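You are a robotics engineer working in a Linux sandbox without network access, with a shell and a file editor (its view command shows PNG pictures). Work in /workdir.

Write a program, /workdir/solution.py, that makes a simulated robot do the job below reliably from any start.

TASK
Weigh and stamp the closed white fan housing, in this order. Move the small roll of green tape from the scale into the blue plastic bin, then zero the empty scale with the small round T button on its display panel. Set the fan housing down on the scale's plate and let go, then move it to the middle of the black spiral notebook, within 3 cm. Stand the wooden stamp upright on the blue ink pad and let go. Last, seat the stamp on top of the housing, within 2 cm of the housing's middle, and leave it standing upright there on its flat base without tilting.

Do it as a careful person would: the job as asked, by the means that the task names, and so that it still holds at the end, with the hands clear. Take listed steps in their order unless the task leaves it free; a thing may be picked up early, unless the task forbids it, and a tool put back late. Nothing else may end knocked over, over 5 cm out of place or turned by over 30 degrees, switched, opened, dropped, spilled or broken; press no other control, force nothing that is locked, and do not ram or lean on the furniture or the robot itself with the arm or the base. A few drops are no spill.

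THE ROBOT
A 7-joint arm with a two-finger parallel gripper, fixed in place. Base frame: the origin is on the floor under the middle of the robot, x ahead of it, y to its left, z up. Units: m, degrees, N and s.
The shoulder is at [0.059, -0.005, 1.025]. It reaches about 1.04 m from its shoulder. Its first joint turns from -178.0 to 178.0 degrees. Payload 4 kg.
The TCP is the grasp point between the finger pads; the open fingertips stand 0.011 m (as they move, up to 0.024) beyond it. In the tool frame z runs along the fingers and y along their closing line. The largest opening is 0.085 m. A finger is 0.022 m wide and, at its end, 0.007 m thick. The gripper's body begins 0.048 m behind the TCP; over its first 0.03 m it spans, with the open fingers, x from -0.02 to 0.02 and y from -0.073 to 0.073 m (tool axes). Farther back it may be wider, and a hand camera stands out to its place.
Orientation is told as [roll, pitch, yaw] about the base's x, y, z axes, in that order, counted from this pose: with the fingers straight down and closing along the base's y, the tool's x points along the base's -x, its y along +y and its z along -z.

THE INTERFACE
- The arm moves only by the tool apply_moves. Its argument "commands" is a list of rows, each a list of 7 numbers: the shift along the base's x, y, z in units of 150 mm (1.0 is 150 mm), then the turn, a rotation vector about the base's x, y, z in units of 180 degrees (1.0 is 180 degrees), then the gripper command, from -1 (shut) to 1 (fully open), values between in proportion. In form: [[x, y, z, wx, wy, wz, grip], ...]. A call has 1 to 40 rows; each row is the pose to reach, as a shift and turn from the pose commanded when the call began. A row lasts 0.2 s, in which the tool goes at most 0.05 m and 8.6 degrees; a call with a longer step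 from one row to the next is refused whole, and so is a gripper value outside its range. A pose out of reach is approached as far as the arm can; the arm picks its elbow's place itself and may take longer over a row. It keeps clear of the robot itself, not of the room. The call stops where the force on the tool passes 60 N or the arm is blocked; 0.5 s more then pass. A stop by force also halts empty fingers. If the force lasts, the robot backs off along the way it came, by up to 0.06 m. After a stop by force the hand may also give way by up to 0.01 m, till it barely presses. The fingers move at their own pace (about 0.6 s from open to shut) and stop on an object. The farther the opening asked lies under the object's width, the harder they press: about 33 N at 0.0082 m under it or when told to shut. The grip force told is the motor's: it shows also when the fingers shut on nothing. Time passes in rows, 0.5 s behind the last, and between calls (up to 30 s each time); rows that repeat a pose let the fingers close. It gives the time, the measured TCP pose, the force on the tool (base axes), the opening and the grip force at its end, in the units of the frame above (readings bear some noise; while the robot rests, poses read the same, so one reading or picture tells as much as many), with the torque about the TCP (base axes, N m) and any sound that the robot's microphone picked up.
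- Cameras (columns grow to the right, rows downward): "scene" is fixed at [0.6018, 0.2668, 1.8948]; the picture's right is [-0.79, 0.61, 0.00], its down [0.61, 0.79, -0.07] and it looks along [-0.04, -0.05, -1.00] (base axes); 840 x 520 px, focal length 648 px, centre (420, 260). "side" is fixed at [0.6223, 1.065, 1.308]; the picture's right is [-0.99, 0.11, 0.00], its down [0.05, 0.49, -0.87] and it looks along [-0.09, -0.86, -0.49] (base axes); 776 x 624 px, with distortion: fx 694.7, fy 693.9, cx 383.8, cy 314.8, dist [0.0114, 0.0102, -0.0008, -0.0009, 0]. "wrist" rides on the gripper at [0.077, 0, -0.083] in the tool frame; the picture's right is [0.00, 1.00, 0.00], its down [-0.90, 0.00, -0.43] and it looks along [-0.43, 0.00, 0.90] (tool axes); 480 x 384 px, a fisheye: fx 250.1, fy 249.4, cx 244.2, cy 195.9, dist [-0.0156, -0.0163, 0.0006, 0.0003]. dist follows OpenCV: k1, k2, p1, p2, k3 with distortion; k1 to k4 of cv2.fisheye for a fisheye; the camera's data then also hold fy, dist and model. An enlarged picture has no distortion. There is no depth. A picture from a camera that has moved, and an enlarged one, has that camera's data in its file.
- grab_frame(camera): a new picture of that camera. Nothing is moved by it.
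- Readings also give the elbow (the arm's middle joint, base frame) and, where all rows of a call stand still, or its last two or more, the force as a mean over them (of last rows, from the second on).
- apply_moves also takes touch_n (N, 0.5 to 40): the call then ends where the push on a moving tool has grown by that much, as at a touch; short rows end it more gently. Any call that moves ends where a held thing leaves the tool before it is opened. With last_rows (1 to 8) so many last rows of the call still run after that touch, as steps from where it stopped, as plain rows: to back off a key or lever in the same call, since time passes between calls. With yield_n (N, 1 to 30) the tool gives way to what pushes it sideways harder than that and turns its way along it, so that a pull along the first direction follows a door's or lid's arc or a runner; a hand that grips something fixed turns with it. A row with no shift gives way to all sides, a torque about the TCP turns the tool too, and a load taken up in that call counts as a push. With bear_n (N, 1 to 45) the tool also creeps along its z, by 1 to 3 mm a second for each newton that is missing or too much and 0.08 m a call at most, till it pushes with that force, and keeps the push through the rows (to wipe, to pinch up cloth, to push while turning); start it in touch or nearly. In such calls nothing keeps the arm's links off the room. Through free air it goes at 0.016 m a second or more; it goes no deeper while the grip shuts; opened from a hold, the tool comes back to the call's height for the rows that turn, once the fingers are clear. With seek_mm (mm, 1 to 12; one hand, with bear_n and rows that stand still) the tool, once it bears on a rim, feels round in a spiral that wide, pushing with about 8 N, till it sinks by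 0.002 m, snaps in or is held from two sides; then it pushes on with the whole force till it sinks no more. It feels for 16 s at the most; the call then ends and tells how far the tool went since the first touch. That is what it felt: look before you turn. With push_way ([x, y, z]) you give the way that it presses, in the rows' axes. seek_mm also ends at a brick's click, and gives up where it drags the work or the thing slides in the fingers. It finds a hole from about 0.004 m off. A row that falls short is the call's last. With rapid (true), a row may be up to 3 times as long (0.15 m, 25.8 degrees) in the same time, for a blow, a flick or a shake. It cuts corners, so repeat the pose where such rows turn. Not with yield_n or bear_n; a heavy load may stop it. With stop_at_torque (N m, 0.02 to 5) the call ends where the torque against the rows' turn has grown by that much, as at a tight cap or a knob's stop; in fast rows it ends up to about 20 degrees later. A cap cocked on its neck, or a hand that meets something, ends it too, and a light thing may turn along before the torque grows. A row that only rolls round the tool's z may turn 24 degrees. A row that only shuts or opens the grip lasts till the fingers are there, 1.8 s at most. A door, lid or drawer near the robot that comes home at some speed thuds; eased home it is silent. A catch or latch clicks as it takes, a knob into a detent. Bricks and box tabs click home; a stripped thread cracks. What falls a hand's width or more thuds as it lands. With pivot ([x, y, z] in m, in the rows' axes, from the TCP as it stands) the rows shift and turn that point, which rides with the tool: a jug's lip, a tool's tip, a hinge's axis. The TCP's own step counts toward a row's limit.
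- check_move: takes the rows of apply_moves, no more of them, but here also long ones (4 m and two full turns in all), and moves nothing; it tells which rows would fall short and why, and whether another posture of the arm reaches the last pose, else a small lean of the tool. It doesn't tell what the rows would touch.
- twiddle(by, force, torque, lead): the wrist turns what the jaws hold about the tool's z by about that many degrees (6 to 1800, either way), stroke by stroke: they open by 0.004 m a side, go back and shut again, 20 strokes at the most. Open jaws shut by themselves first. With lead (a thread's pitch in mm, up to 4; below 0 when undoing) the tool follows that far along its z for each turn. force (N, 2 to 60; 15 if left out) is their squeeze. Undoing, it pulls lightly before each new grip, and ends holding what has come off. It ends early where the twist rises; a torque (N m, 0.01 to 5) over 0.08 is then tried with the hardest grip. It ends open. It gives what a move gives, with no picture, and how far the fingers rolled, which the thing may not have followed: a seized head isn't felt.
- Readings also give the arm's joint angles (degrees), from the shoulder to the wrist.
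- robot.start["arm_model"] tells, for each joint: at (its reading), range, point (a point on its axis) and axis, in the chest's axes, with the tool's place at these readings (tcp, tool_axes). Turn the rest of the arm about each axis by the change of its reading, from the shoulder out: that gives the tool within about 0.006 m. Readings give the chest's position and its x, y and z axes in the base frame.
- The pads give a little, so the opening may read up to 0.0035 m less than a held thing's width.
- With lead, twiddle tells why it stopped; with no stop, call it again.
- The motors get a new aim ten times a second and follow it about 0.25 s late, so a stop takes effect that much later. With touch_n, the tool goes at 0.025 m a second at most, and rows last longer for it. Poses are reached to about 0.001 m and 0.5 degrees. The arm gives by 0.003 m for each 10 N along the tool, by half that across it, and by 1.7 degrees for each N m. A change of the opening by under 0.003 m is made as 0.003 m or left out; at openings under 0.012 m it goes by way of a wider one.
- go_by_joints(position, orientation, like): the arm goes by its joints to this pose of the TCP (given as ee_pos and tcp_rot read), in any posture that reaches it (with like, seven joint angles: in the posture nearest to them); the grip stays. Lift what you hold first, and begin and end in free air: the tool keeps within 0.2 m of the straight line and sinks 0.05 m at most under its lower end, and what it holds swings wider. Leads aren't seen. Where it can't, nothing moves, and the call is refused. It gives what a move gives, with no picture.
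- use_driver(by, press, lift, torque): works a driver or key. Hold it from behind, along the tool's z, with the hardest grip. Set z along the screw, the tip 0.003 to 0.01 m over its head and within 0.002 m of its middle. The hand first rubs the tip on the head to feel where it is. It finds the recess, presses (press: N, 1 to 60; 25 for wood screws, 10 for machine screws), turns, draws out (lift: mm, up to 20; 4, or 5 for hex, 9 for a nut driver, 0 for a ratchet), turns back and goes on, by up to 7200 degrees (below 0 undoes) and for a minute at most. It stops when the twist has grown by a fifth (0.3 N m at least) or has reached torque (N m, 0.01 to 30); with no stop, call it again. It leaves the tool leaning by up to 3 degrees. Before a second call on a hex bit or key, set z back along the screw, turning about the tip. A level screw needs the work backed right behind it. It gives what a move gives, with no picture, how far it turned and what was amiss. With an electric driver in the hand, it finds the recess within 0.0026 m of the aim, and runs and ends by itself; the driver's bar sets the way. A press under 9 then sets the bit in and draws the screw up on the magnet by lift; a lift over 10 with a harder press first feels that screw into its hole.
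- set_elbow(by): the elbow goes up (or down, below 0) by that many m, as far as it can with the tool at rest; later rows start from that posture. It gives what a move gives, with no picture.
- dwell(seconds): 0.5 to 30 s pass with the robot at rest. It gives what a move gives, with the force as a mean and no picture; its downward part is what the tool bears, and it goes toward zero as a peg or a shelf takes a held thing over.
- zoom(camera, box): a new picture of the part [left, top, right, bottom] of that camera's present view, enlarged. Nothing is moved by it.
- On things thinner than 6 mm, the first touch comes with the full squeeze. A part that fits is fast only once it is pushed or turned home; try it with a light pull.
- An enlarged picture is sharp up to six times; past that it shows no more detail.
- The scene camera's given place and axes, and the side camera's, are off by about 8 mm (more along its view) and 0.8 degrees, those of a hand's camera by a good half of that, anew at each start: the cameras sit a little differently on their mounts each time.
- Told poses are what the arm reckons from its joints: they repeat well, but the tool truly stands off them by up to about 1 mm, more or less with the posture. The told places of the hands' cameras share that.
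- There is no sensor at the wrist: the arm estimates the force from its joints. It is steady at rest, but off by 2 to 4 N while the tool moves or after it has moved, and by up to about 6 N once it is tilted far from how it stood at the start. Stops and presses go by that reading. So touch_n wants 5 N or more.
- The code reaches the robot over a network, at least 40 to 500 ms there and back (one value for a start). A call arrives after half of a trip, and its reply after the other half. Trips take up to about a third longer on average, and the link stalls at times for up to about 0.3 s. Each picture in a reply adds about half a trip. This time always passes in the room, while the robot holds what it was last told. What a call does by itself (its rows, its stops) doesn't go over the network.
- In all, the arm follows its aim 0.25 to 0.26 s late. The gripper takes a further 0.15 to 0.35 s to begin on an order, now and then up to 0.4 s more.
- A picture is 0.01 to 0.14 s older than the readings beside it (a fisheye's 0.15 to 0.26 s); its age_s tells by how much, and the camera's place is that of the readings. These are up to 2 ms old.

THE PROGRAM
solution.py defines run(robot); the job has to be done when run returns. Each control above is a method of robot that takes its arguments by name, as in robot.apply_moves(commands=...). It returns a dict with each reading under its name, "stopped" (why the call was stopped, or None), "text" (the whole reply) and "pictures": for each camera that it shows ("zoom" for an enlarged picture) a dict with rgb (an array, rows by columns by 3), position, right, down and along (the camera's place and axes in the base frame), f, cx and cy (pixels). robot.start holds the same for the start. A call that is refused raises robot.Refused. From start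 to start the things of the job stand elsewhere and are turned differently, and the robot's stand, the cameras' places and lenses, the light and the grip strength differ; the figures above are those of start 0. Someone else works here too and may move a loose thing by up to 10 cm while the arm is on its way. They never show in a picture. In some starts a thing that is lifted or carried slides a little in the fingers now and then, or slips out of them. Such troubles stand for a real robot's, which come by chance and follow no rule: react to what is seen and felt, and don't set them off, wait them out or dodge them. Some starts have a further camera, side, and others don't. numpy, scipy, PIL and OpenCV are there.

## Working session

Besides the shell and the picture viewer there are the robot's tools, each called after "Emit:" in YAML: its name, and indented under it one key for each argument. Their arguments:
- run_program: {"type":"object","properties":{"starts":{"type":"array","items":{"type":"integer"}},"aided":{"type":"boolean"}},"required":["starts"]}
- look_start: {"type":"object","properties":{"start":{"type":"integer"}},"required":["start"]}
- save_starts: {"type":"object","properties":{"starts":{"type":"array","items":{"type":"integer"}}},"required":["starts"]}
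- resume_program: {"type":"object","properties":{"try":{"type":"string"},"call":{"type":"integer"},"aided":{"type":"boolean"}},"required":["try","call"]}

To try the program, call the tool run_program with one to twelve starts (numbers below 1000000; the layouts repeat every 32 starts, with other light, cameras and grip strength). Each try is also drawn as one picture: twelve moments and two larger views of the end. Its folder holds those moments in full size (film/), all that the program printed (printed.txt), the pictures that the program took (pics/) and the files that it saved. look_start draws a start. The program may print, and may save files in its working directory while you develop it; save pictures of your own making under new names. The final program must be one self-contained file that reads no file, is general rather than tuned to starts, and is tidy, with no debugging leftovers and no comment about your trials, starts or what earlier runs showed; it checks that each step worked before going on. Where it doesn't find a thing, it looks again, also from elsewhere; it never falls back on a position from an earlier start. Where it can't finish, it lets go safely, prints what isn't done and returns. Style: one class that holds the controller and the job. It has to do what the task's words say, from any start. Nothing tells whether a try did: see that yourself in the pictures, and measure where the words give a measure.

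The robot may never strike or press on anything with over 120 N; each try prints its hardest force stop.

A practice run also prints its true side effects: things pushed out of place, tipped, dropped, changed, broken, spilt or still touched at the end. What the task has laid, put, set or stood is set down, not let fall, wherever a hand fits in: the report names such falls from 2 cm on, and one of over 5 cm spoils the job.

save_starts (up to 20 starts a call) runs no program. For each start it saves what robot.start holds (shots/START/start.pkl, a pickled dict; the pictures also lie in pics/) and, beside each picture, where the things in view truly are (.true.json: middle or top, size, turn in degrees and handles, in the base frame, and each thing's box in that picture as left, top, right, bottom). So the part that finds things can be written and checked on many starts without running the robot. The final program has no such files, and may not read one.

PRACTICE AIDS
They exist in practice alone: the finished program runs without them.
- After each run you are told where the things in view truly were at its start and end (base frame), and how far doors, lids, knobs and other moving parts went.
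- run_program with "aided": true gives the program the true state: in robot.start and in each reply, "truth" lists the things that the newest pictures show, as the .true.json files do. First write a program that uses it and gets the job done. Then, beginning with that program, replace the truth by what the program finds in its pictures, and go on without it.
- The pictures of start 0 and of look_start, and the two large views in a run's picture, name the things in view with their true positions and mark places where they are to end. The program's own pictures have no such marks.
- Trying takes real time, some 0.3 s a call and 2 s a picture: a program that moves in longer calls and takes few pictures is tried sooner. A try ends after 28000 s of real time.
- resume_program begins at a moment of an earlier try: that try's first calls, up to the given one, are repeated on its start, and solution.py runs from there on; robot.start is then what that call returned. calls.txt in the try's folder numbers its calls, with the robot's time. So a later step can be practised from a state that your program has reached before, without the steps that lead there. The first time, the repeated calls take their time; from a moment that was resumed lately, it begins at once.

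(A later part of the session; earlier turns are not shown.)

Emit:
run_program:
  starts: [128,131,135,73,132,3]
  aided: true

```text
start 128: the program ran to its end; ended at 323 s after 126 calls; force stops 0; side effects: none; picture: runs/022_start128/film.png
truly, at the start (base frame, m): insulating tape middle [0.798, 0.0, 0.787], turned -90.0 degrees; parts bin middle [0.701, 0.193, 0.793], turned 96.0 degrees; bench scale tare button middle [0.694, -0.055, 0.779], slid to -0.0 (shut 0.0, open 0.002); closed fan housing middle [0.693, 0.421, 0.773], turned -90.0 degrees; bench scale pan top [0.798, 0.0, 0.778], turned -90.0 degrees; log book middle [0.456, 0.521, 0.766], turned 179.0 degrees; rubber stamp middle [0.459, 0.186, 0.798], turned -90.0 degrees; ink pad top [0.528, 0.003, 0.774], turned -76.0 degrees; ink pad middle [0.563, 0.012, 0.768], turned -76.0 degrees
truly, at the end (base frame, m): insulating tape middle [0.719, 0.195, 0.773], turned -57.0 degrees; parts bin middle [0.701, 0.193, 0.793], turned 96.0 degrees; bench scale tare button middle [0.694, -0.055, 0.779], slid to -0.0 (shut 0.0, open 0.002); closed fan housing middle [0.455, 0.521, 0.786], turned -91.0 degrees; bench scale pan top [0.798, 0.0, 0.778], turned -90.0 degrees; log book middle [0.456, 0.521, 0.766], turned 179.0 degrees; rubber stamp middle [0.459, 0.515, 0.837], turned -90.0 degrees; ink pad top [0.528, 0.003, 0.774], turned -76.0 degrees; fan wheel middle [0.459, 0.451, 0.785], turned to 0.1 degrees (shut 0.0, open 360.0); lot card middle [0.5, 0.75, 0.761], turned -90.0 degrees; battery lead middle [0.722, 0.612, 0.762]; battery lead middle [0.707, 0.703, 0.762]; green-ringed battery plug middle [0.777, 0.578, 0.762], turned -53.0 degrees; battery lead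 middle [0.711, 0.799, 0.762]
truly, parts that move: bench scale tare button slides from 0 (shut) to 2 (open) mm: -0 at the start, -0 to 2 on the way, -0 at the end; fan wheel turns from 0 (shut) to 360 (open) degrees: 0 at the start, -0.1 to 0.4 on the way, 0.1 at the end; packing carton left flap turns from 0 (shut) to 130 (open) degrees: 100 at the start, 100 to 100 on the way, 100 at the end; emergency stop slides from 0 (shut) to 5 (open) mm: 0 at the start, 0 to 0 on the way, 0 at the end; reset button slides from 0 (shut) to 4 (open) mm: -0 at the start, -0 to -0 on the way, -0 at the end; speed dial turns from -50 (shut) to 50 (open) degrees: 0 at the start, 0 to 0 on the way, 0 at the end; stop button slides from 0 (shut) to 4 (open) mm: -0 at the start, -0 to -0 on the way, -0 at the end; start button slides from 0 (shut) to 4 (open) mm: -0 at the start, -0 to -0 on the way, -0 at the end
The job is done.

start 131: the program ran to its end; ended at 312 s after 126 calls; force stops 0; side effects: none; picture: runs/022_start131/film.png
truly, at the start (base frame, m): insulating tape middle [0.748, 0.0, 0.787], turned -90.0 degrees; parts bin middle [0.564, 0.222, 0.793], turned -1.0 degrees; bench scale tare button middle [0.644, -0.055, 0.779], slid to -0.0 (shut 0.0, open 0.002); closed fan housing middle [0.534, 0.666, 0.773], turned -90.0 degrees; bench scale pan top [0.748, 0.0, 0.778], turned -90.0 degrees; log book middle [0.404, 0.421, 0.766], turned 2.0 degrees; rubber stamp middle [0.669, 0.345, 0.798], turned -90.0 degrees; ink pad top [0.4, -0.107, 0.774], turned 11.0 degrees; ink pad middle [0.393, -0.071, 0.768], turned 11.0 degrees
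truly, at the end (base frame, m): insulating tape middle [0.563, 0.203, 0.773], turned -101.0 degrees; parts bin middle [0.564, 0.222, 0.793], turned -1.0 degrees; bench scale tare button middle [0.644, -0.055, 0.779], slid to -0.0 (shut 0.0, open 0.002); closed fan housing middle [0.405, 0.421, 0.786], turned -88.0 degrees; bench scale pan top [0.748, 0.0, 0.778], turned -90.0 degrees; log book middle [0.404, 0.421, 0.766], turned 2.0 degrees; rubber stamp middle [0.409, 0.415, 0.837], turned -88.0 degrees; ink pad top [0.4, -0.107, 0.774], turned 12.0 degrees; fan wheel middle [0.413, 0.352, 0.785], turned to 0.9 degrees (shut 0.0, open 360.0); battery lead middle [0.672, 0.612, 0.762]; lot card middle [0.45, 0.75, 0.761], turned -90.0 degrees; green-ringed battery plug middle [0.727, 0.578, 0.762], turned -53.0 degrees; white-ringed battery plug middle [0.677, 0.68, 0.762], turned 20.0 degrees; battery lead middle [0.657, 0.703, 0.762]
truly, parts that move: bench scale tare button slides from 0 (shut) to 2 (open) mm: -0 at the start, -0 to 2 on the way, -0 at the end; speed dial turns from -50 (shut) to 50 (open) degrees: 0 at the start, 0 to 0 on the way, 0 at the end; reset button slides from 0 (shut) to 4 (open) mm: -0 at the start, -0 to -0 on the way, -0 at the end; emergency stop slides from 0 (shut) to 5 (open) mm: 0 at the start, 0 to 0 on the way, 0 at the end; packing carton left flap turns from 0 (shut) to 130 (open) degrees: 100 at the start, 100 to 100 on the way, 100 at the end; stop button slides from 0 (shut) to 4 (open) mm: -0 at the start, -0 to -0 on the way, -0 at the end; start button slides from 0 (shut) to 4 (open) mm: -0 at the start, -0 to -0 on the way, -0 at the end; main switch turns from 0 (shut) to 90 (open) degrees: 0 at the start, 0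 to 0 on the way, 0 at the end
The job is done.

start 135: the program ran to its end; ended at 275 s after 123 calls; force stops 0; side effects: none; picture: runs/022_start135/film.png
truly, at the start (base frame, m): insulating tape middle [0.529, 0.458, 0.787], turned -45.0 degrees; parts bin middle [0.373, 0.69, 0.793], turned 43.0 degrees; bench scale tare button middle [0.494, 0.346, 0.779], slid to -0.0 (shut 0.0, open 0.002); closed fan housing middle [0.163, 0.68, 0.773], turned -45.0 degrees; bench scale pan top [0.529, 0.458, 0.778], turned -45.0 degrees; log book middle [0.011, 0.527, 0.766], turned -119.0 degrees; rubber stamp middle [0.32, 0.465, 0.798], turned -45.0 degrees; ink pad top [0.339, 0.229, 0.774], turned 167.0 degrees; fan wheel middle [0.216, 0.634, 0.772], turned to 0.0 degrees (shut 0.0, open 360.0); ink pad middle [0.331, 0.194, 0.768], turned 167.0 degrees
truly, at the end (base frame, m): insulating tape middle [0.366, 0.695, 0.773], turned -99.0 degrees; parts bin middle [0.373, 0.69, 0.793], turned 43.0 degrees; bench scale tare button middle [0.494, 0.346, 0.779], slid to -0.0 (shut 0.0, open 0.002); closed fan housing middle [0.011, 0.527, 0.786], turned -29.0 degrees; bench scale pan top [0.529, 0.458, 0.778], turned -45.0 degrees; log book middle [0.011, 0.527, 0.766], turned -119.0 degrees; rubber stamp middle [0.019, 0.528, 0.837], turned -29.0 degrees; ink pad top [0.339, 0.229, 0.774], turned 167.0 degrees; fan wheel middle [0.074, 0.498, 0.785], turned to -0.1 degrees (shut 0.0, open 360.0); battery lead middle [0.043, 0.837, 0.762]; lot card middle [-0.212, 0.778, 0.761], turned -45.0 degrees; battery lead middle [-0.032, 0.891, 0.762]
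truly, parts that move: bench scale tare button slides from 0 (shut) to 2 (open) mm: -0 at the start, -0 to 2 on the way, -0 at the end; fan wheel turns from 0 (shut) to 360 (open) degrees: 0 at the start, -0.1 to 0.5 on the way, -0.1 at the end; packing carton left flap turns from 0 (shut) to 130 (open) degrees: 100 at the start, 100 to 100 on the way, 100 at the end; speed dial turns from -50 (shut) to 50 (open) degrees: 0 at the start, 0 to 0 on the way, 0 at the end; emergency stop slides from 0 (shut) to 5 (open) mm: 0 at the start, 0 to 0 on the way, 0 at the end; reset button slides from 0 (shut) to 4 (open) mm: -0 at the start, -0 to -0 on the way, -0 at the end; stop button slides from 0 (shut) to 4 (open) mm: -0 at the start, -0 to -0 on the way, -0 at the end; start button slides from 0 (shut) to 4 (open) mm: -0 at the start, -0 to -0 on the way, -0 at the end
The job is done.

start 73: the program ran to its end; ended at 288 s after 130 calls; force stops 0; side effects: none; picture: runs/022_start73/film.png
truly, at the start (base frame, m): insulating tape middle [0.748, 0.05, 0.787], turned -90.0 degrees; parts bin middle [0.79, 0.308, 0.793], turned 99.0 degrees; bench scale tare button middle [0.644, -0.005, 0.779], slid to -0.0 (shut 0.0, open 0.002); closed fan housing middle [0.615, 0.518, 0.773], turned -90.0 degrees; bench scale pan top [0.748, 0.05, 0.778], turned -90.0 degrees; log book middle [0.438, 0.631, 0.766], turned -92.0 degrees; rubber stamp middle [0.618, 0.201, 0.798], turned -90.0 degrees; ink pad top [0.522, 0.118, 0.774], turned 58.0 degrees; ink pad middle [0.491, 0.137, 0.768], turned 58.0 degrees
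truly, at the end (base frame, m): insulating tape middle [0.779, 0.314, 0.773], turned -34.0 degrees; parts bin middle [0.79, 0.308, 0.793], turned 99.0 degrees; bench scale tare button middle [0.644, -0.005, 0.779], slid to -0.0 (shut 0.0, open 0.002); closed fan housing middle [0.438, 0.63, 0.786], turned -152.0 degrees; bench scale pan top [0.748, 0.05, 0.778], turned -90.0 degrees; log book middle [0.438, 0.631, 0.766], turned -92.0 degrees; rubber stamp middle [0.433, 0.624, 0.837], turned -152.0 degrees; ink pad top [0.522, 0.118, 0.774], turned 58.0 degrees; fan wheel middle [0.379, 0.593, 0.785], turned to 0.2 degrees (shut 0.0, open 360.0); lot card middle [0.45, 0.8, 0.761], turned -90.0 degrees; battery lead middle [0.672, 0.662, 0.762]; battery lead middle [0.657, 0.752, 0.762]; white-ringed battery plug middle [0.678, 0.73, 0.762], turned 20.0 degrees; green-ringed battery plug middle [0.727, 0.628, 0.762], turned -53.0 degrees; battery lead middle [0.661, 0.849, 0.762]; green-ringed battery middle [0.785, 0.68, 0.769], turned -177.0 degrees
truly, parts that move: bench scale tare button slides from 0 (shut) to 2 (open) mm: -0 at the start, -0 to 2 on the way, -0 at the end; packing carton front flap turns from 0 (shut) to 130 (open) degrees: 105 at the start, 105 to 105 on the way, 105 at the end; speed dial turns from -50 (shut) to 50 (open) degrees: 0 at the start, 0 to 0 on the way, 0 at the end; emergency stop slides from 0 (shut) to 5 (open) mm: 0 at the start, 0 to 0 on the way, 0 at the end; reset button slides from 0 (shut) to 4 (open) mm: -0 at the start, -0 to -0 on the way, -0 at the end; packing carton left flap turns from 0 (shut) to 130 (open) degrees: 100 at the start, 100 to 100 on the way, 100 at the end; stop button slides from 0 (shut)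 to 4 (open) mm: -0 at the start, -0 to -0 on the way, -0 at the end; start button slides from 0 (shut) to 4 (open) mm: -0 at the start, -0 to -0 on the way, -0 at the end
The job is done.

start 132: the program ran to its end; ended at 316 s after 123 calls; force stops 0; side effects: none; picture: runs/022_start132/film.png
truly, at the start (base frame, m): insulating tape middle [0.698, 0.0, 0.787], turned -90.0 degrees; parts bin middle [0.68, 0.261, 0.793], turned 166.0 degrees; bench scale tare button middle [0.594, -0.055, 0.779], slid to -0.0 (shut 0.0, open 0.002); closed fan housing middle [0.721, 0.477, 0.773], turned -90.0 degrees; bench scale pan top [0.698, 0.0, 0.778], turned -90.0 degrees; log book middle [0.386, 0.454, 0.766], turned 68.0 degrees; rubber stamp middle [0.536, 0.096, 0.798], turned -90.0 degrees; ink pad top [0.385, 0.098, 0.774], turned 172.0 degrees; ink pad middle [0.38, 0.062, 0.768], turned 172.0 degrees; bench scale middle [0.68, 0.0, 0.769], turned -90.0 degrees
truly, at the end (base frame, m): insulating tape middle [0.685, 0.278, 0.773], turned -98.0 degrees; parts bin middle [0.68, 0.261, 0.793], turned 166.0 degrees; bench scale tare button middle [0.594, -0.055, 0.779], slid to -0.0 (shut 0.0, open 0.002); closed fan housing middle [0.387, 0.456, 0.786], turned 173.0 degrees; bench scale pan top [0.698, 0.0, 0.778], turned -90.0 degrees; log book middle [0.386, 0.454, 0.766], turned 68.0 degrees; rubber stamp middle [0.381, 0.454, 0.837], turned 173.0 degrees; ink pad top [0.385, 0.098, 0.774], turned 172.0 degrees; fan wheel middle [0.317, 0.459, 0.785], turned to 0.1 degrees (shut 0.0, open 360.0); battery lead middle [0.622, 0.612, 0.762]; lot card middle [0.4, 0.75, 0.761], turned -90.0 degrees; ink pad middle [0.38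, 0.062, 0.768], turned 172.0 degrees; battery lead middle [0.607, 0.702, 0.762]
truly, parts that move: bench scale tare button slides from 0 (shut) to 2 (open) mm: -0 at the start, -0 to 2 on the way, -0 at the end; packing carton front flap turns from 0 (shut) to 130 (open) degrees: 105 at the start, 105 to 105 on the way, 105 at the end; packing carton left flap turns from 0 (shut) to 130 (open) degrees: 100 at the start, 100 to 100 on the way, 100 at the end; speed dial turns from -50 (shut) to 50 (open) degrees: 0 at the start, 0 to 0 on the way, 0 at the end; reset button slides from 0 (shut) to 4 (open) mm: -0 at the start, -0 to -0 on the way, -0 at the end; emergency stop slides from 0 (shut) to 5 (open) mm: 0 at the start, 0 to 0 on the way, 0 at the end; stop button slides from 0 (shut) to 4 (open) mm: -0 at the start, -0 to -0 on the way, -0 at the end; start button slides from 0 (shut) to 4 (open) mm: -0 at the start, -0 to -0 on the way, -0 at the end
The job is done.

start 3: the program ran to its end; ended at 288 s after 126 calls; force stops 0; side effects: none; picture: runs/022_start3/film.png
truly, at the start (base frame, m): insulating tape middle [0.748, 0.0, 0.787], turned -90.0 degrees; parts bin middle [0.564, 0.222, 0.793], turned -1.0 degrees; bench scale tare button middle [0.644, -0.055, 0.779], slid to -0.0 (shut 0.0, open 0.002); closed fan housing middle [0.535, 0.666, 0.773], turned -90.0 degrees; bench scale pan top [0.748, 0.0, 0.778], turned -90.0 degrees; log book middle [0.404, 0.421, 0.766], turned 2.0 degrees; rubber stamp middle [0.669, 0.345, 0.798], turned -90.0 degrees; ink pad top [0.4, -0.107, 0.774], turned 11.0 degrees; ink pad middle [0.393, -0.071, 0.768], turned 11.0 degrees
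truly, at the end (base frame, m): insulating tape middle [0.564, 0.203, 0.773], turned -87.0 degrees; parts bin middle [0.564, 0.222, 0.793], turned -1.0 degrees; bench scale tare button middle [0.644, -0.055, 0.779], slid to -0.0 (shut 0.0, open 0.002); closed fan housing middle [0.406, 0.417, 0.786], turned -86.0 degrees; bench scale pan top [0.748, 0.0, 0.778], turned -90.0 degrees; log book middle [0.404, 0.421, 0.766], turned 2.0 degrees; rubber stamp middle [0.41, 0.412, 0.837], turned -86.0 degrees; ink pad top [0.4, -0.107, 0.774], turned 11.0 degrees; fan wheel middle [0.416, 0.348, 0.785], turned to -0.7 degrees (shut 0.0, open 360.0); battery lead middle [0.672, 0.612, 0.762]; lot card middle [0.45, 0.75, 0.761], turned -90.0 degrees; battery lead middle [0.657, 0.702, 0.762]
truly, parts that move: bench scale tare button slides from 0 (shut) to 2 (open) mm: -0 at the start, -0 to 2 on the way, -0 at the end; packing carton left flap turns from 0 (shut) to 130 (open) degrees: 100 at the start, 100 to 100 on the way, 100 at the end; packing carton front flap turns from 0 (shut) to 130 (open) degrees: 105 at the start, 105 to 105 on the way, 105 at the end; fan wheel turns from 0 (shut) to 360 (open) degrees: -0 at the start, -0.7 to 0.5 on the way, -0.7 at the end; run button slides from 0 (shut) to 4 (open) mm: -0 at the start, -0 to -0 on the way, -0 at the end; packing carton back flap turns from 0 (shut) to 130 (open) degrees: 95 at the start, 95 to 95 on the way, 95 at the end; mode dial turns from -60 (shut) to 60 (open) degrees: -60 at the start, -60 to -60 on the way, -60 at the end; tin lid turns from 0 (shut) to 105 (open) degrees: -0 at the start, -0 to -0 on the way, -0 at the end
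The job is done.
```

```bash
cd /workdir && ls runs | tail -20 && wc -l src/*.py
```

```text
020_start125
020_start126
021_start128
021_start129
021_start130
021_start131
021_start132
021_start133
021_start134
021_start135
021_start136
021_start137
021_start138
021_start139
022_start128
022_start131
022_start132
022_start135
022_start3
022_start73
  266 src/a_geom.py
  384 src/b_vision.py
  654 src/c_job.py
   45 src/z_aided.py
   78 src/z_dev.py
   15 src/z_drop.py
   22 src/z_rdrop.py
 1464 total
```

```bash
cd /workdir && cat src/c_job.py
```

```text
# ----------------------------------------------------------------------------------------- the job

class StampingJob:
    """The controller and the job."""

    def __init__(self, robot):
        self.robot = robot
        self.bench = BENCH_HEIGHT
        self.correction = {"wrist": np.eye(4), "scene": np.eye(4)}
        self.overview, self.bench_mask = None, 0
        self.where = {}
        self.obstacles = np.empty((0, 3))
        self.blocked = []
        self.grip = WIDEST
        self.held = self.in_hand = self.taken_at = None
        self.clicked = False
        self.note(robot.start)
        model = robot.start["arm_model"]
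        joints = np.array(model["point"]) + robot.start["chest position"]
        self.shoulder = np.array([*joints[0, :2], joints[1, 2]])
        self.upper_arm, self.forearm = np.linalg.norm(joints[[3, 5]] - joints[[1, 3]], axis=1)
        self.reach = self.upper_arm + self.forearm
        self.hand_length = np.linalg.norm(np.subtract(model["tcp"], model["point"][5]))

    # Moving

    def note(self, reply):
        """Take in the readings of a reply, and notice if the held thing is gone."""
        self.reading = reply
        self.pose = frame(reply["ee_pos"])
        self.pose[:3, :3] = Rotation.from_euler("xyz", reply["tcp_rot"], degrees=True).as_matrix() * (-1, 1, -1)
        self.width = reply["width"]
        self.clicked |= "click" in str(reply.get("heard", ""))
        if self.held and (not self.gripping(self.held) or "left the tool" in (reply["stopped"] or "")):
            print(f"The {self.held} slipped out of the fingers.")
            fallen = self.pose @ self.in_hand
            fallen[2, 3] = self.ground(self.held, fallen[None, :3, 3])[0]
            self.where[self.held], self.held = fallen, None

    def gripping(self, name):
        return abs(self.width - OPENING[name][1]) < 0.01

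    def azimuth(self, points):
        offset = np.asarray(points)[..., :2] - self.shoulder[:2]
        return np.degrees(np.arctan2(offset[..., 1], offset[..., 0]))

    def ahead(self, azimuth, distance, height):
        """The point so far from the shoulder, and so high over the bench."""
        return place(frame((*self.shoulder[:2], self.bench), (0, 0, azimuth)), (distance, 0, height))

    def wrist(self, poses):
        """Where the wrist joint stands from the shoulder."""
        return poses[..., :3, 3] - self.hand_length * poses[..., :3, 2] - self.shoulder

    def within_reach(self, pose, margin=0.006):
        """The pose, shifted towards or away from the robot as far as is needed to reach it."""
        wrist = self.wrist(pose)
        out = np.linalg.norm(wrist[:2])
        nearest, farthest = np.sqrt(np.maximum(np.square([FOLDED, self.reach - margin]) - wrist[2] ** 2, 0.15 ** 2))
        return frame((*(wrist[:2] * (np.clip(out, nearest, farthest) / out - 1)), 0)) @ pose

    def waypoints(self, goals):
        """Position, heading and lean of the present pose and of each goal, with the last joint kept off its ends."""
        knots = []
        for pose in [self.pose, *goals]:
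            heading, lean = heading_and_lean(pose)
            middle = self.azimuth(pose[:3, 3]) + (0 if knots else self.reading["joint angles"][6])
            knots.append([*pose[:3, 3], middle + wrap(heading - middle), *lean])
        return np.array(knots)

    def poses_at(self, waypoints):
        return [self.within_reach(hand_pose(point[:3], point[3], point[4:])) for point in waypoints]

    def follow(self, poses, **options):
        """Run rows through these poses; tells why the arm stopped short, if it did."""
        while poses:
            poses = [step for ends in zip([self.pose, *poses], poses) for step in steps_between(*ends)]
            turns = Rotation.from_matrix([pose[:3, :3] @ self.pose[:3, :3].T for pose in poses[:40]])
            turns = turns.as_rotvec() / np.pi
            count = int(np.cumprod(np.linalg.norm(turns, axis=1) < 0.9).sum())
            rows = [[*(pose[:3, 3] - self.pose[:3, 3]) / 0.15, *turn, 2 * self.grip / WIDEST - 1]
                    for pose, turn in zip(poses[:count], turns)]
            self.note(self.robot.apply_moves(commands=np.array(rows).tolist(), **options))
            if self.reading["stopped"]:
                return self.reading["stopped"]
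            if apart(self.pose, poses[count - 1]) > 0.008:
                return "it fell short"
            poses = poses[count:]
        return None

    def move(self, *goals, step, **options):
        return self.follow(self.poses_at(course(self.waypoints(goals), step)), **options)

        self.grip = float(np.clip(opening, 0, WIDEST))
        self.follow([self.pose] * 2)

    def room(self, points):
        """How far each point lies from the bench's edge and from things that are not of the job."""
        ground = points * (1, 1, 0) + (0, 0, self.bench)
        distances = cv2.distanceTransform(self.bench_mask, cv2.DIST_L2, 3)
        return lookup(distances, project(self.overview, ground)) * pixel_size(self.overview, self.ahead(0, 0.5, 0))

    def cluttered(self, points):
        """Which points lie by things that are not of the job; the air between robot and bench is free."""
        bare = self.room(np.linspace(self.shoulder + 0 * points, points, 25)) > 0.016
        return bare.any(axis=0) & ~bare[-1]

    def near(self, name, points, margin):
        """Which points lie over a thing or within a margin of that."""
        pose = self.where[name]
        if tilt_of(pose) < 1:
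            return over(name, pose, points, margin)
        middle = place(pose, (0, 0, SIZE[name][2] / 2))
        return np.linalg.norm(points[..., :2] - middle[:2], axis=-1) < max(SIZE[name]) / 2 + margin

    def clear_heights(self, poses):
        """How high the TCP has to be at each pose for the hand and its load to pass over everything."""
        load = [place(self.in_hand, box_points(self.held))] if self.held else []
        points = place(poses, np.vstack(hand_parts(self.width) + load))
        tops = self.bench + np.where(self.cluttered(points) | (not load), 0.09, 0.02)
        for name, pose in self.where.items():
            if name != self.held:
                tops = np.maximum(tops, self.near(name, points, 0.03) * place(pose, box_points(name))[:, 2].max())
        if len(self.obstacles):
            near = cKDTree(self.obstacles[:, :2]).query(points[..., :2], distance_upper_bound=0.02)[0] < 1
            tops = np.maximum(tops, near * self.obstacles[:, 2].max())
        return poses[:, 2, 3] + (tops - points[..., 2]).max(axis=1) + 0.025

    def hazard(self, poses):
        """How bad it would be to lose the load at each hand pose; 1 over the open bench."""
        points = place(poses, place(self.in_hand, box_points(self.held, 0.03)))
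        room = self.room(points)
        onto, beside = room == 0, room < 0.02
        for name in TALL & set(self.where) - {self.held}:
            onto, beside = onto | self.near(name, points, 0.003), beside | self.near(name, points, 0.04)
        return (1 + 50 * onto.mean(axis=1) ** 0.7 + 4 * beside.any(axis=1)
                + penalty(0.11 - self.room(points.mean(axis=1)), 0.02))

    def detour(self, ends):
        """Waypoints that lead the load round the bin, the stamp and strange things, and keep it over the bench."""
        way = ends[1] - ends[0]
        aside = np.array([-way[1], way[0], 0, 0, 0, 0]) / max(np.hypot(*way[:2]), 0.1)
        changes = np.array([shift * aside + (0, 0, 0, turn, 0, 0)
                            for shift in np.linspace(-0.3, 0.3, 31) for turn in range(-90, 91, 15)])
        line = ends[0] + np.outer(np.linspace(-0.3, 1.3, 27).clip(0, 1), way)
        moves = np.array([frame(change[:3], (0, 0, change[3])) for change in changes])
        rates = []
        for point in line:
            poses = frame(point[:3]) @ moves @ hand_pose((0, 0, 0), point[3], point[4:])
            rates.append(self.hazard(poses) + 0.3 * self.strain(poses))
        route = cheapest_route(line[:, None] + changes, np.array(rates))
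        return np.vstack([ends[0], (route[:-2] + route[1:-1] + route[2:]) / 3, ends[1]])

    def travel(self, goal):
        """Go to a pose over the tops of the things; tells whether the hand got there, and with its load."""
        held = self.held
        for extra in (0, 0.06):
            ends = self.waypoints([goal])
            route = np.vstack([ends[0], course(self.detour(ends) if held else ends, 0.02)])
            heights = np.maximum(self.clear_heights(np.array(self.poses_at(route))) + extra, route[:, 2])
            way = np.cumsum(np.linalg.norm(np.diff(route, axis=0, prepend=route[:1]) * (1, 1, 0, 0.002, 0, 0), axis=1))
            route[:, 2] = (heights - 0.6 * np.maximum(abs(way[:, None] - way) - 0.02, 0)).max(axis=1)
            stopped = self.follow(self.poses_at(course(np.vstack([ends[0], route, ends[1]]), 0.03 if held else 0.04)))
            if not stopped or self.held != held:
                return not stopped and self.held == held
            if not self.reading["stopped"]:
                self.straighten()
        if self.reading["stopped"] and self.held == held:
            raise RuntimeError(f"the arm could not get through ({stopped})")
        return False

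    def rise(self):
        """Take the hand up, clear of everything on the bench."""
        if self.pose[2, 3] < self.bench + 0.26:
            self.move(raised(self.pose, self.bench + 0.28 - self.pose[2, 3]), step=0.03)

    def straighten(self):
        """Go through free air to a posture with the elbow on top and every joint far from its ends."""
        self.rise()
        azimuth = float(self.azimuth(self.pose[:3, 3]))
        position = self.ahead(azimuth, 0.42, 0.3)
        try:
            self.note(self.robot.go_by_joints(position=position.tolist(), orientation=[0, 0, wrap(azimuth + 180)],
                                              like=[azimuth, 15, 0, 85, 0, 80, 0]))
        except self.robot.Refused:
            self.move(hand_pose(position, azimuth), step=0.03)

    # Seeing

    def view(self, camera):
        """A new picture; from the wrist, without what the hand hides."""
        picture = self.robot.grab_frame(camera=camera)["pictures"][camera]
        view = make_view(picture, self.correction[camera])
        if camera != "wrist":
            return view
        fingers_and_palm = hand_parts(self.width)[:7]
        return without(view, [place(self.pose, part) for part in fingers_and_palm])

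    def bodies(self, names):
        """The convex parts of these things, where they now are."""
        return [place(self.pose @ self.in_hand if name == self.held else self.where[name], part)
                for name in names for part in MODELS[name].parts]

    def supports(self, name):
        """The things that this one may rest on."""
        earlier = list(SEAT)[:list(SIZE).index(name)] if name in OPENING else []
        return [other for other in earlier if other in self.where and other != self.held]

    def top(self, names, points, margin=0.0):
        """The height of the bench, or of what can be stood on of these things, under each point."""
        heights = np.full(points.shape[:-1], self.bench)
        for name in names:
            local = place(np.linalg.inv(self.where[name]), points)[..., :2]
            for part in MODELS[name].parts:
                low, high = part.min(axis=0) - margin, part.max(axis=0) + margin
                on = ((local > low[:2]) & (local < high[:2])).all(axis=-1)
                heights[on] = np.maximum(heights[on], self.where[name][2, 3] + min(part[:, 2].max(), SEAT[name][2]))
        return heights

    def ground(self, name, points):
        """The height of what a thing would rest on at each point."""
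        return self.top(self.supports(name), points)

    def settle(self, name, pose):
        """The pose in which a thing comes to rest: with its middle as low as what is under it allows."""
        for _ in range(2):
            points = place(pose, SKIN[name])
            middle = points.mean(axis=0)
            lifts = np.column_stack([np.ones(len(points)), (points - middle)[:, :2]])
            rise, along_x, along_y = linprog((1, 0, 0), -lifts, points[:, 2] - self.ground(name, points),
                                             bounds=[(None, None), (-0.4, 0.4), (-0.4, 0.4)]).x
            pose = frame(middle + (0, 0, rise), np.degrees((along_y, -along_x, 0))) @ frame(-middle) @ pose
        return pose

    def fits(self, view, name, model, guess, rise):
        """Poses near a guess that suit a view, each with how unlikely it is: level, propped up or rolled."""
        pose = refine(view, model, guess, (0.008, 0.008, rise, 0, 0, 6))
        points, fallen = place(pose, SKIN[name]), tilt_of(pose) > 1
        yield pose, 0.2 * fallen
        if fallen or np.ptp(self.ground(name, points)) > 0.004:
            propped, sight = self.settle(name, pose), view.pose[:3, 3] - points.mean(axis=0)
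            propped[:2, 3] += (place(propped, SKIN[name]) - points)[:, 2].mean() * sight[:2] / sight[2]
            yield refine(view, model, propped, (0.008, 0.008, 0.003, 4, 4, 6)), 0.05
        for roll in (-20, 20) if name == "housing" else ():
            rolled = pose @ frame((0, 0, 0.02), (roll, 0, 0)) @ frame((0, 0, -0.016))
            yield refine(view, model, rolled, (0.008, 0.008, 0.005, 6, 6, 6)), 0.2

    def find(self, view, name, centre, radius, rise=0.0, least=RECOGNISED):
        """The pose of a thing that a view shows near a point, or None; rise is how unsure its height is.

        The pose in which it was last seen is favoured, the more so while a load hides part of the view.
        """
        models, last = [model for key, model in MODELS.items() if key.startswith(name)], self.where.get(name)
        rise = max(rise, 0.005 * (name in OPENING))
        maps = features(view, pixel_size(view, centre))
        positions = lattice(centre, radius, max(0.004, min(SIZE[name][:2]) / 20))
        positions[:, 2] = self.ground(name, positions)
        found = [(least, None)]
        for model in models:
            for guess in search(view, maps, model, positions):
                for pose, doubt in self.fits(view, name, model, guess, rise):
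                    if last is not None:
                        alike = round(wrap(yaw_of(last) - yaw_of(pose)) / model.period) * model.period
                        pose = pose @ frame(turn=(0, 0, alike))
                        doubt -= 0.15 * (apart(pose, last) < 0.035)
                    found.append((likeness(view, maps, model, pose) - doubt, pose))
        if last is not None:
            model = max(models, key=lambda model: model.rest[2, :3] @ last[2, :3])
            pose = refine(view, model, last, (0.003, 0.003, rise, 0, 0, 2), (0.004, 0.003, 0.002, 0.002))
            found.append((likeness(view, maps, model, pose) + (0.35 if self.held else 0.2), pose))
        return max(found, key=lambda entry: entry[0])[1]
< truncated lines 275-353 >
...lf, name):
        """Find what stands up from the bench beside a thing, with further looks from where something may."""
        self.obstacles = np.empty((0, 3))
        centre = place(self.where[name], (0, 0, SIZE[name][2] / 2))
        centre[2] = self.bench
        if self.ground(name, centre[None])[0] > self.bench:
            return
        known = self.bodies(self.where)
        views = [self.view("wrist")]
        masks = [bare_bench(views[0], known)]
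        axes = self.where[name][:3, 1::-1].T
        across = axes[np.argmin(abs(axes[:, 2]) > 0.5)] * (1, 1, 0)
        for side in (across, -across):
            beside = project(views[0], lattice(centre + 0.045 * side, 0.05, 0.004))
            if lookup(views[0].usable - masks[0], beside).mean() > 0.02:
                for distance in (0.05, 0.1):
                    self.travel(self.viewpoint(centre + distance * side, plumb=True))
                    views.append(self.view("wrist"))
                    masks.append(bare_bench(views[-1], known))
        self.obstacles = standing_up(views, masks, lattice(centre, 0.14, 0.003))

    def track_load(self, view):
        """Update how the held thing sits in the fingers; tells whether it was seen there."""
        model, pivot = MODELS[self.held], frame(self.pose[:3, 3])
        offset = np.linalg.inv(pivot) @ self.pose @ self.in_hand
        turned = SimpleNamespace(parts=[place(offset, part) for part in model.parts],
                                 marks=[place(offset, mark) for mark in model.marks])
        fits = [refine(view, turned, frame(pivot[:3, 3], pitch * self.pose[:3, 1]), (0.003, 0.003, 0.003, 4, 4, 4))
                for pitch in (0, -10, 10, -20, 20)]
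        scores = [support(view, turned, fit)[0] + 0.05 * (fit is fits[0]) for fit in fits]
        fit = fits[np.argmax(scores)]
        if max(scores) > 0.55 and apart(fit, pivot) > 0.003:
            self.in_hand = np.linalg.inv(self.pose) @ fit @ offset
        return max(scores) > 0.4

    # Planning

    def strain(self, poses):
        """How ill each hand pose suits the arm."""
        heading, lean = heading_and_lean(poses)
        twist = abs(wrap(heading - self.azimuth(poses[:, :3, 3])))
        wrist = self.wrist(poses)
        stretch = np.linalg.norm(wrist, axis=1)
        spare = np.minimum(self.reach - stretch, stretch - FOLDED + 0.01)
        out = np.linalg.norm(wrist[:, :2], axis=1)
        fold = (self.forearm ** 2 + stretch ** 2 - self.upper_arm ** 2) / (2 * self.forearm * stretch)
        slope = np.arctan2(wrist[:, 2], out) - np.arccos(fold.clip(-1, 1))
        forearm = np.column_stack([wrist[:, :2] * (np.cos(slope) / out)[:, None], np.sin(slope)])
        bend = np.degrees(np.arccos((forearm * poses[:, :3, 2]).sum(axis=1).clip(-1, 1)))
        return (penalty(twist - 50, 60) + penalty(twist - 120, 3) + penalty(bend - 95, 2)
                + penalty(0.03 - spare, 0.015) + penalty(0.01 - spare, 0.0005) + penalty(0.24 - out, 0.02)
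                + penalty(np.linalg.norm(lean, axis=1), 35))

    def crowding(self, points, but):
        """How near each set of points comes to obstacles and to the things, but for these."""
        gaps = [distance_to(name, pose, points).min(axis=1) for name, pose in self.where.items()
                if name not in but and np.linalg.norm(points[:, 0, :2] - pose[:2, 3], axis=1).min() < 0.45]
        cost = sum(penalty(0.012 - gap, 0.004) for gap in gaps)
        if len(self.obstacles):
            gaps = cKDTree(self.obstacles).query(points, distance_upper_bound=0.02)[0]
            cost += penalty(0.012 - gaps.min(axis=1), 0.004) + penalty(0.005 - gaps, 0.002).sum(axis=1)
        return cost

    def rate(self, name, poses, awkward, opening, below):
        """The costs of hand poses round a thing that is on those below; the least promising are ruled out."""
        cost = awkward + self.strain(poses)
        chosen = np.argsort(cost)[:3000]
        points = place(poses[chosen], np.vstack(hand_parts(opening)))
        sunk = (self.top(below, points, 0.004) + 0.002 - points[..., 2]).max(axis=1)
        total = np.full(len(cost), np.inf)
        total[chosen] = cost[chosen] + self.crowding(points, {name, *below} - {"bin"}) + penalty(sunk, 0.0003)
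        return total

    def beneath(self, name):
        """The things that this one lies on, wholly or in part."""
        points = place(self.where[name], SKIN[name])
        return [other for other in self.supports(name) if self.top([other], points, -0.003).max() > self.bench]

    def plan_setting(self, name, target, grasp):
        """The pose in which a thing, so held, is best set on the target, and its cost."""
        spots, awkward = placements(target)
        spots = self.where[target] @ spots
        below = [target, *self.beneath(target)]
        if target == "bin":
            out = np.radians(self.azimuth(spots[0, :3, 3]))
            tips = [frame((0, 0, 0.031 * np.sin(np.radians(tip))), tip * np.array([np.sin(out), -np.cos(out), 0]))
                    @ frame(turn=(0, 0, turn)) for tip in range(0, 26, 5) for turn in range(0, 360, 10)]
            awkward = (awkward[:, None] + [penalty(tilt_of(tip), 10) for tip in tips]).ravel()
            spots = (np.array([frame(spot[:3, 3]) for spot in spots])[:, None] @ np.array(tips)).reshape(-1, 4, 4)
        else:
            awkward = awkward + self.crowding(place(spots, box_points(name)), {name, *below})
        cost = self.rate(name, spots @ grasp, awkward, OPENING[name][1] + 0.012, below)
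        return spots[cost.argmin()], cost.min()

    def plan_grasp(self, name, target):
        """The hand pose, in the thing's frame, that best suits both taking it and setting it on the target."""
        poses, awkward = grasps(name)
        pose = self.where[name]
        for blocked in self.blocked:
            awkward = awkward + [20 * (apart(hand, blocked) < 0.012) for hand in pose @ poses]
        cost = self.rate(name, pose @ poses, awkward, OPENING[name][0], self.beneath(name))
        best, least, alike = None, np.inf, {}
        for index in np.argsort(cost)[:120]:
            if cost[index] >= least:
                break
            key = tuple(np.round(np.linalg.inv(poses[index])[:3, 2:], 3).ravel()) if name == "tape" else index
            if key not in alike:
                alike[key] = self.plan_setting(name, target, poses[index])[1]
            if cost[index] + alike[key] < least:
                best, least = poses[index], cost[index] + alike[key]
        return best

    # Handling

    def pick(self, name, target):
        """Take up a thing that has just been inspected; tells whether it is in the hand."""
        self.map_obstacles(name)
        before, grasp = self.where[name], self.plan_grasp(name, target)
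        self.grip = OPENING[name][0]
        if not self.travel(backed(before @ grasp, 0.075)):
            self.blocked.append(before @ grasp)
            return False
        stopped = self.move(backed(before @ grasp, 0.045), step=0.005, touch_n=10)
        if not stopped and (not self.look(name) or apart(self.where[name], before) > 0.012):
            return False
        goal = self.where[name] @ grasp
        if stopped or self.move(backed(goal, 0.04), goal, step=0.005, touch_n=8):
            self.blocked.append(goal)
            self.move(backed(self.pose, 0.05), step=0.02)
            return False
        self.set_grip(0)
        if not self.gripping(name):
            self.blocked.append(goal)
            self.withdraw(name)
            return False
        self.held, self.taken_at, self.in_hand = name, self.pose, np.linalg.inv(self.pose) @ self.where[name]
        self.move(backed(self.pose, 0.02), step=0.01)
        return self.held is not None

    def withdraw(self, name):
        """Open the fingers round a thing and take them away from it."""
        self.set_grip(self.width + 0.012 if name == "tape" else OPENING[name][0])
        back = backed(self.pose, 0.03)
        self.move(back, raised(back, 0.04), step=0.02)

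    def lower(self, goal):
        """Lower the held thing until it touches, at about a hand pose; tells whether it touched."""
        return bool(self.move(raised(goal, 0.012), step=0.005, touch_n=7)
                    or self.move(raised(goal, -0.012), step=0.0015, touch_n=5)) and self.held is not None

    def release(self):
        name, self.held = self.held, None
        pose = self.pose @ self.in_hand
        self.where[name] = frame((*pose[:2, 3], self.ground(name, pose[None, :3, 3])[0]), (0, 0, yaw_of(pose)))
        self.withdraw(name)

    def hover(self, spot, target):
        """Hold the load over a spot and look at the target, also from higher up; tells whether it was seen."""
        over_spot = raised(spot, 0.08 if target == "bin" else 0.03)
        for pose in (over_spot @ np.linalg.inv(self.in_hand), self.viewpoint(self.where[target][:3, 3])):
            if not self.travel(pose):
                return False
            view = self.view("wrist")
            self.track_load(view)
            if self.look(target, view):
                goal = over_spot @ np.linalg.inv(self.in_hand)
                return apart(self.pose, goal) < 0.02 or self.travel(goal)
        return False

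    def put(self, name, target):
        """Carry the held thing to the target and set it down; tells whether it was let go there."""
        for _ in range(3):
            before = self.where[target]
            spot = self.plan_setting(name, target, np.linalg.inv(self.in_hand))[0]
            if not self.hover(spot, target):
                break
            if apart(self.where[target], before) < SEAT_TOLERANCE[target] / 2:
                self.where[target] = before
                goal = spot @ np.linalg.inv(self.in_hand)
                if self.lower(goal) and self.pose[2, 3] < goal[2, 3] + 0.009:
                    self.release()
                    return True
            if not self.held:
                break
        self.put_back()
        return False

    def put_back(self):
        """Set the held thing, if any, down where it was taken."""
        if self.held:
            self.blocked.append(self.taken_at)
            self.travel(raised(self.taken_at, 0.03))
        if self.held:
            self.lower(self.taken_at)
        if self.held:
            self.release()

    def put_down(self):
        """Set the held thing, if any, down on whatever is under it."""
        if self.held and self.lower(raised(self.pose, self.bench - (self.pose @ self.in_hand)[2, 3])):
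            self.release()

    def seated(self, name, target):
        """Whether a thing is known to stand upright in its place on the target."""
        pose = self.where[name]
        offset = place(np.linalg.inv(self.where[target]), pose[:3, 3]) - SEAT[target]
        return np.hypot(*offset[:2]) < SEAT_TOLERANCE[target] and abs(offset[2]) < 0.012 and tilt_of(pose) < 5

    def confirm(self, name, target):
        """Look at a thing and its target, and tell whether it stands in its place there."""
        self.inspect(name)
        if not self.look(target):
            self.inspect(target)
        return self.seated(name, target)

    def bring(self, name, target):
        """Move a thing onto a target and let go of it, as often as it takes until it is seen to stand there."""
        self.blocked = []
        for _ in range(8):
            self.inspect(target)
            self.survey("scene")
            for other in TALL & set(self.where) - {name, target}:
                self.look(other, self.overview, least=UNMISTAKABLE[other])
            self.inspect(name)
            if target == "housing" and tilt_of(self.where[name]) > 45:
                self.bring(name, "pad")
            elif self.pick(name, target) and self.put(name, target) and self.confirm(name, target):
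                return
        raise RuntimeError(f"the {name} could not be set on the {target}")

    def tare(self):
        """Press the T button with the shut fingertips, a little deeper each time until it clicks."""
        self.clicked = False
        for _ in range(4):
            self.inspect("scale")
            before = self.where["scale"]
            self.grip = 0
            there = self.travel(raised(self.on_button(), 0.03))
            if not there or not self.look("scale") or apart(self.where["scale"], before) > 0.012:
                continue
            goal = self.on_button()
            self.move(raised(goal, 0.006), step=0.01)
            self.move(raised(goal, -0.008), step=0.001, touch_n=7)
            touch = self.pose
            for depth in (0.003, 0.006, 0.009):
                self.move(raised(touch, -depth), step=0.001)
                if self.clicked:
                    break
            self.move(raised(goal, 0.05), step=0.02)
            if self.clicked:
                return
        raise RuntimeError("the T button did not click")

    def on_button(self):
        """The hand pose in which the shut fingertips rest on the T button."""
        top = place(self.where["scale"], BUTTON)
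        return backed(hand_pose(top, self.azimuth(top)), fingertip(0))

    def stamp_housing(self):
        """Seat the inked stamp on the housing, making sure that this still lies in the middle of the notebook."""
        for _ in range(3):
            if not self.confirm("housing", "notebook"):
                self.bring("housing", "notebook")
            self.bring("stamp", "housing")
            if self.confirm("housing", "notebook"):
                return
            self.bring("stamp", "pad")
        raise RuntimeError("the housing did not stay in the middle of the notebook")

    def work(self):
        """Do the steps in their order; if one cannot be done, tell what is left and stand down."""
        steps = {
            "move the tape into the bin": lambda: self.bring("tape", "bin"),
            "zero the scale": self.tare,
            "weigh the housing": lambda: self.bring("housing", "scale"),
            "move the housing to the notebook": lambda: self.bring("housing", "notebook"),
            "stand the stamp on the ink pad": lambda: self.bring("stamp", "pad"),
            "seat the stamp on the housing": self.stamp_housing,
        }
        try:
            self.survey("scene")
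            self.straighten()
            self.calibrate()
            for task in list(steps):
                steps[task]()
                del steps[task]
            print("The job is done.")
        except Exception as trouble:
            print(f"Stopped: {trouble}. Not done: {'; '.join(steps)}.")
            self.stand_down()

    def stand_down(self):
        """Put down what is held, and take the hand out of the way."""
        for step in (self.put_back, self.put_down, self.rise):
            try:
                step()
            except (RuntimeError, self.robot.Refused) as trouble:
                print(f"While standing down: {trouble}.")


def run(robot):
    StampingJob(robot).work()
```

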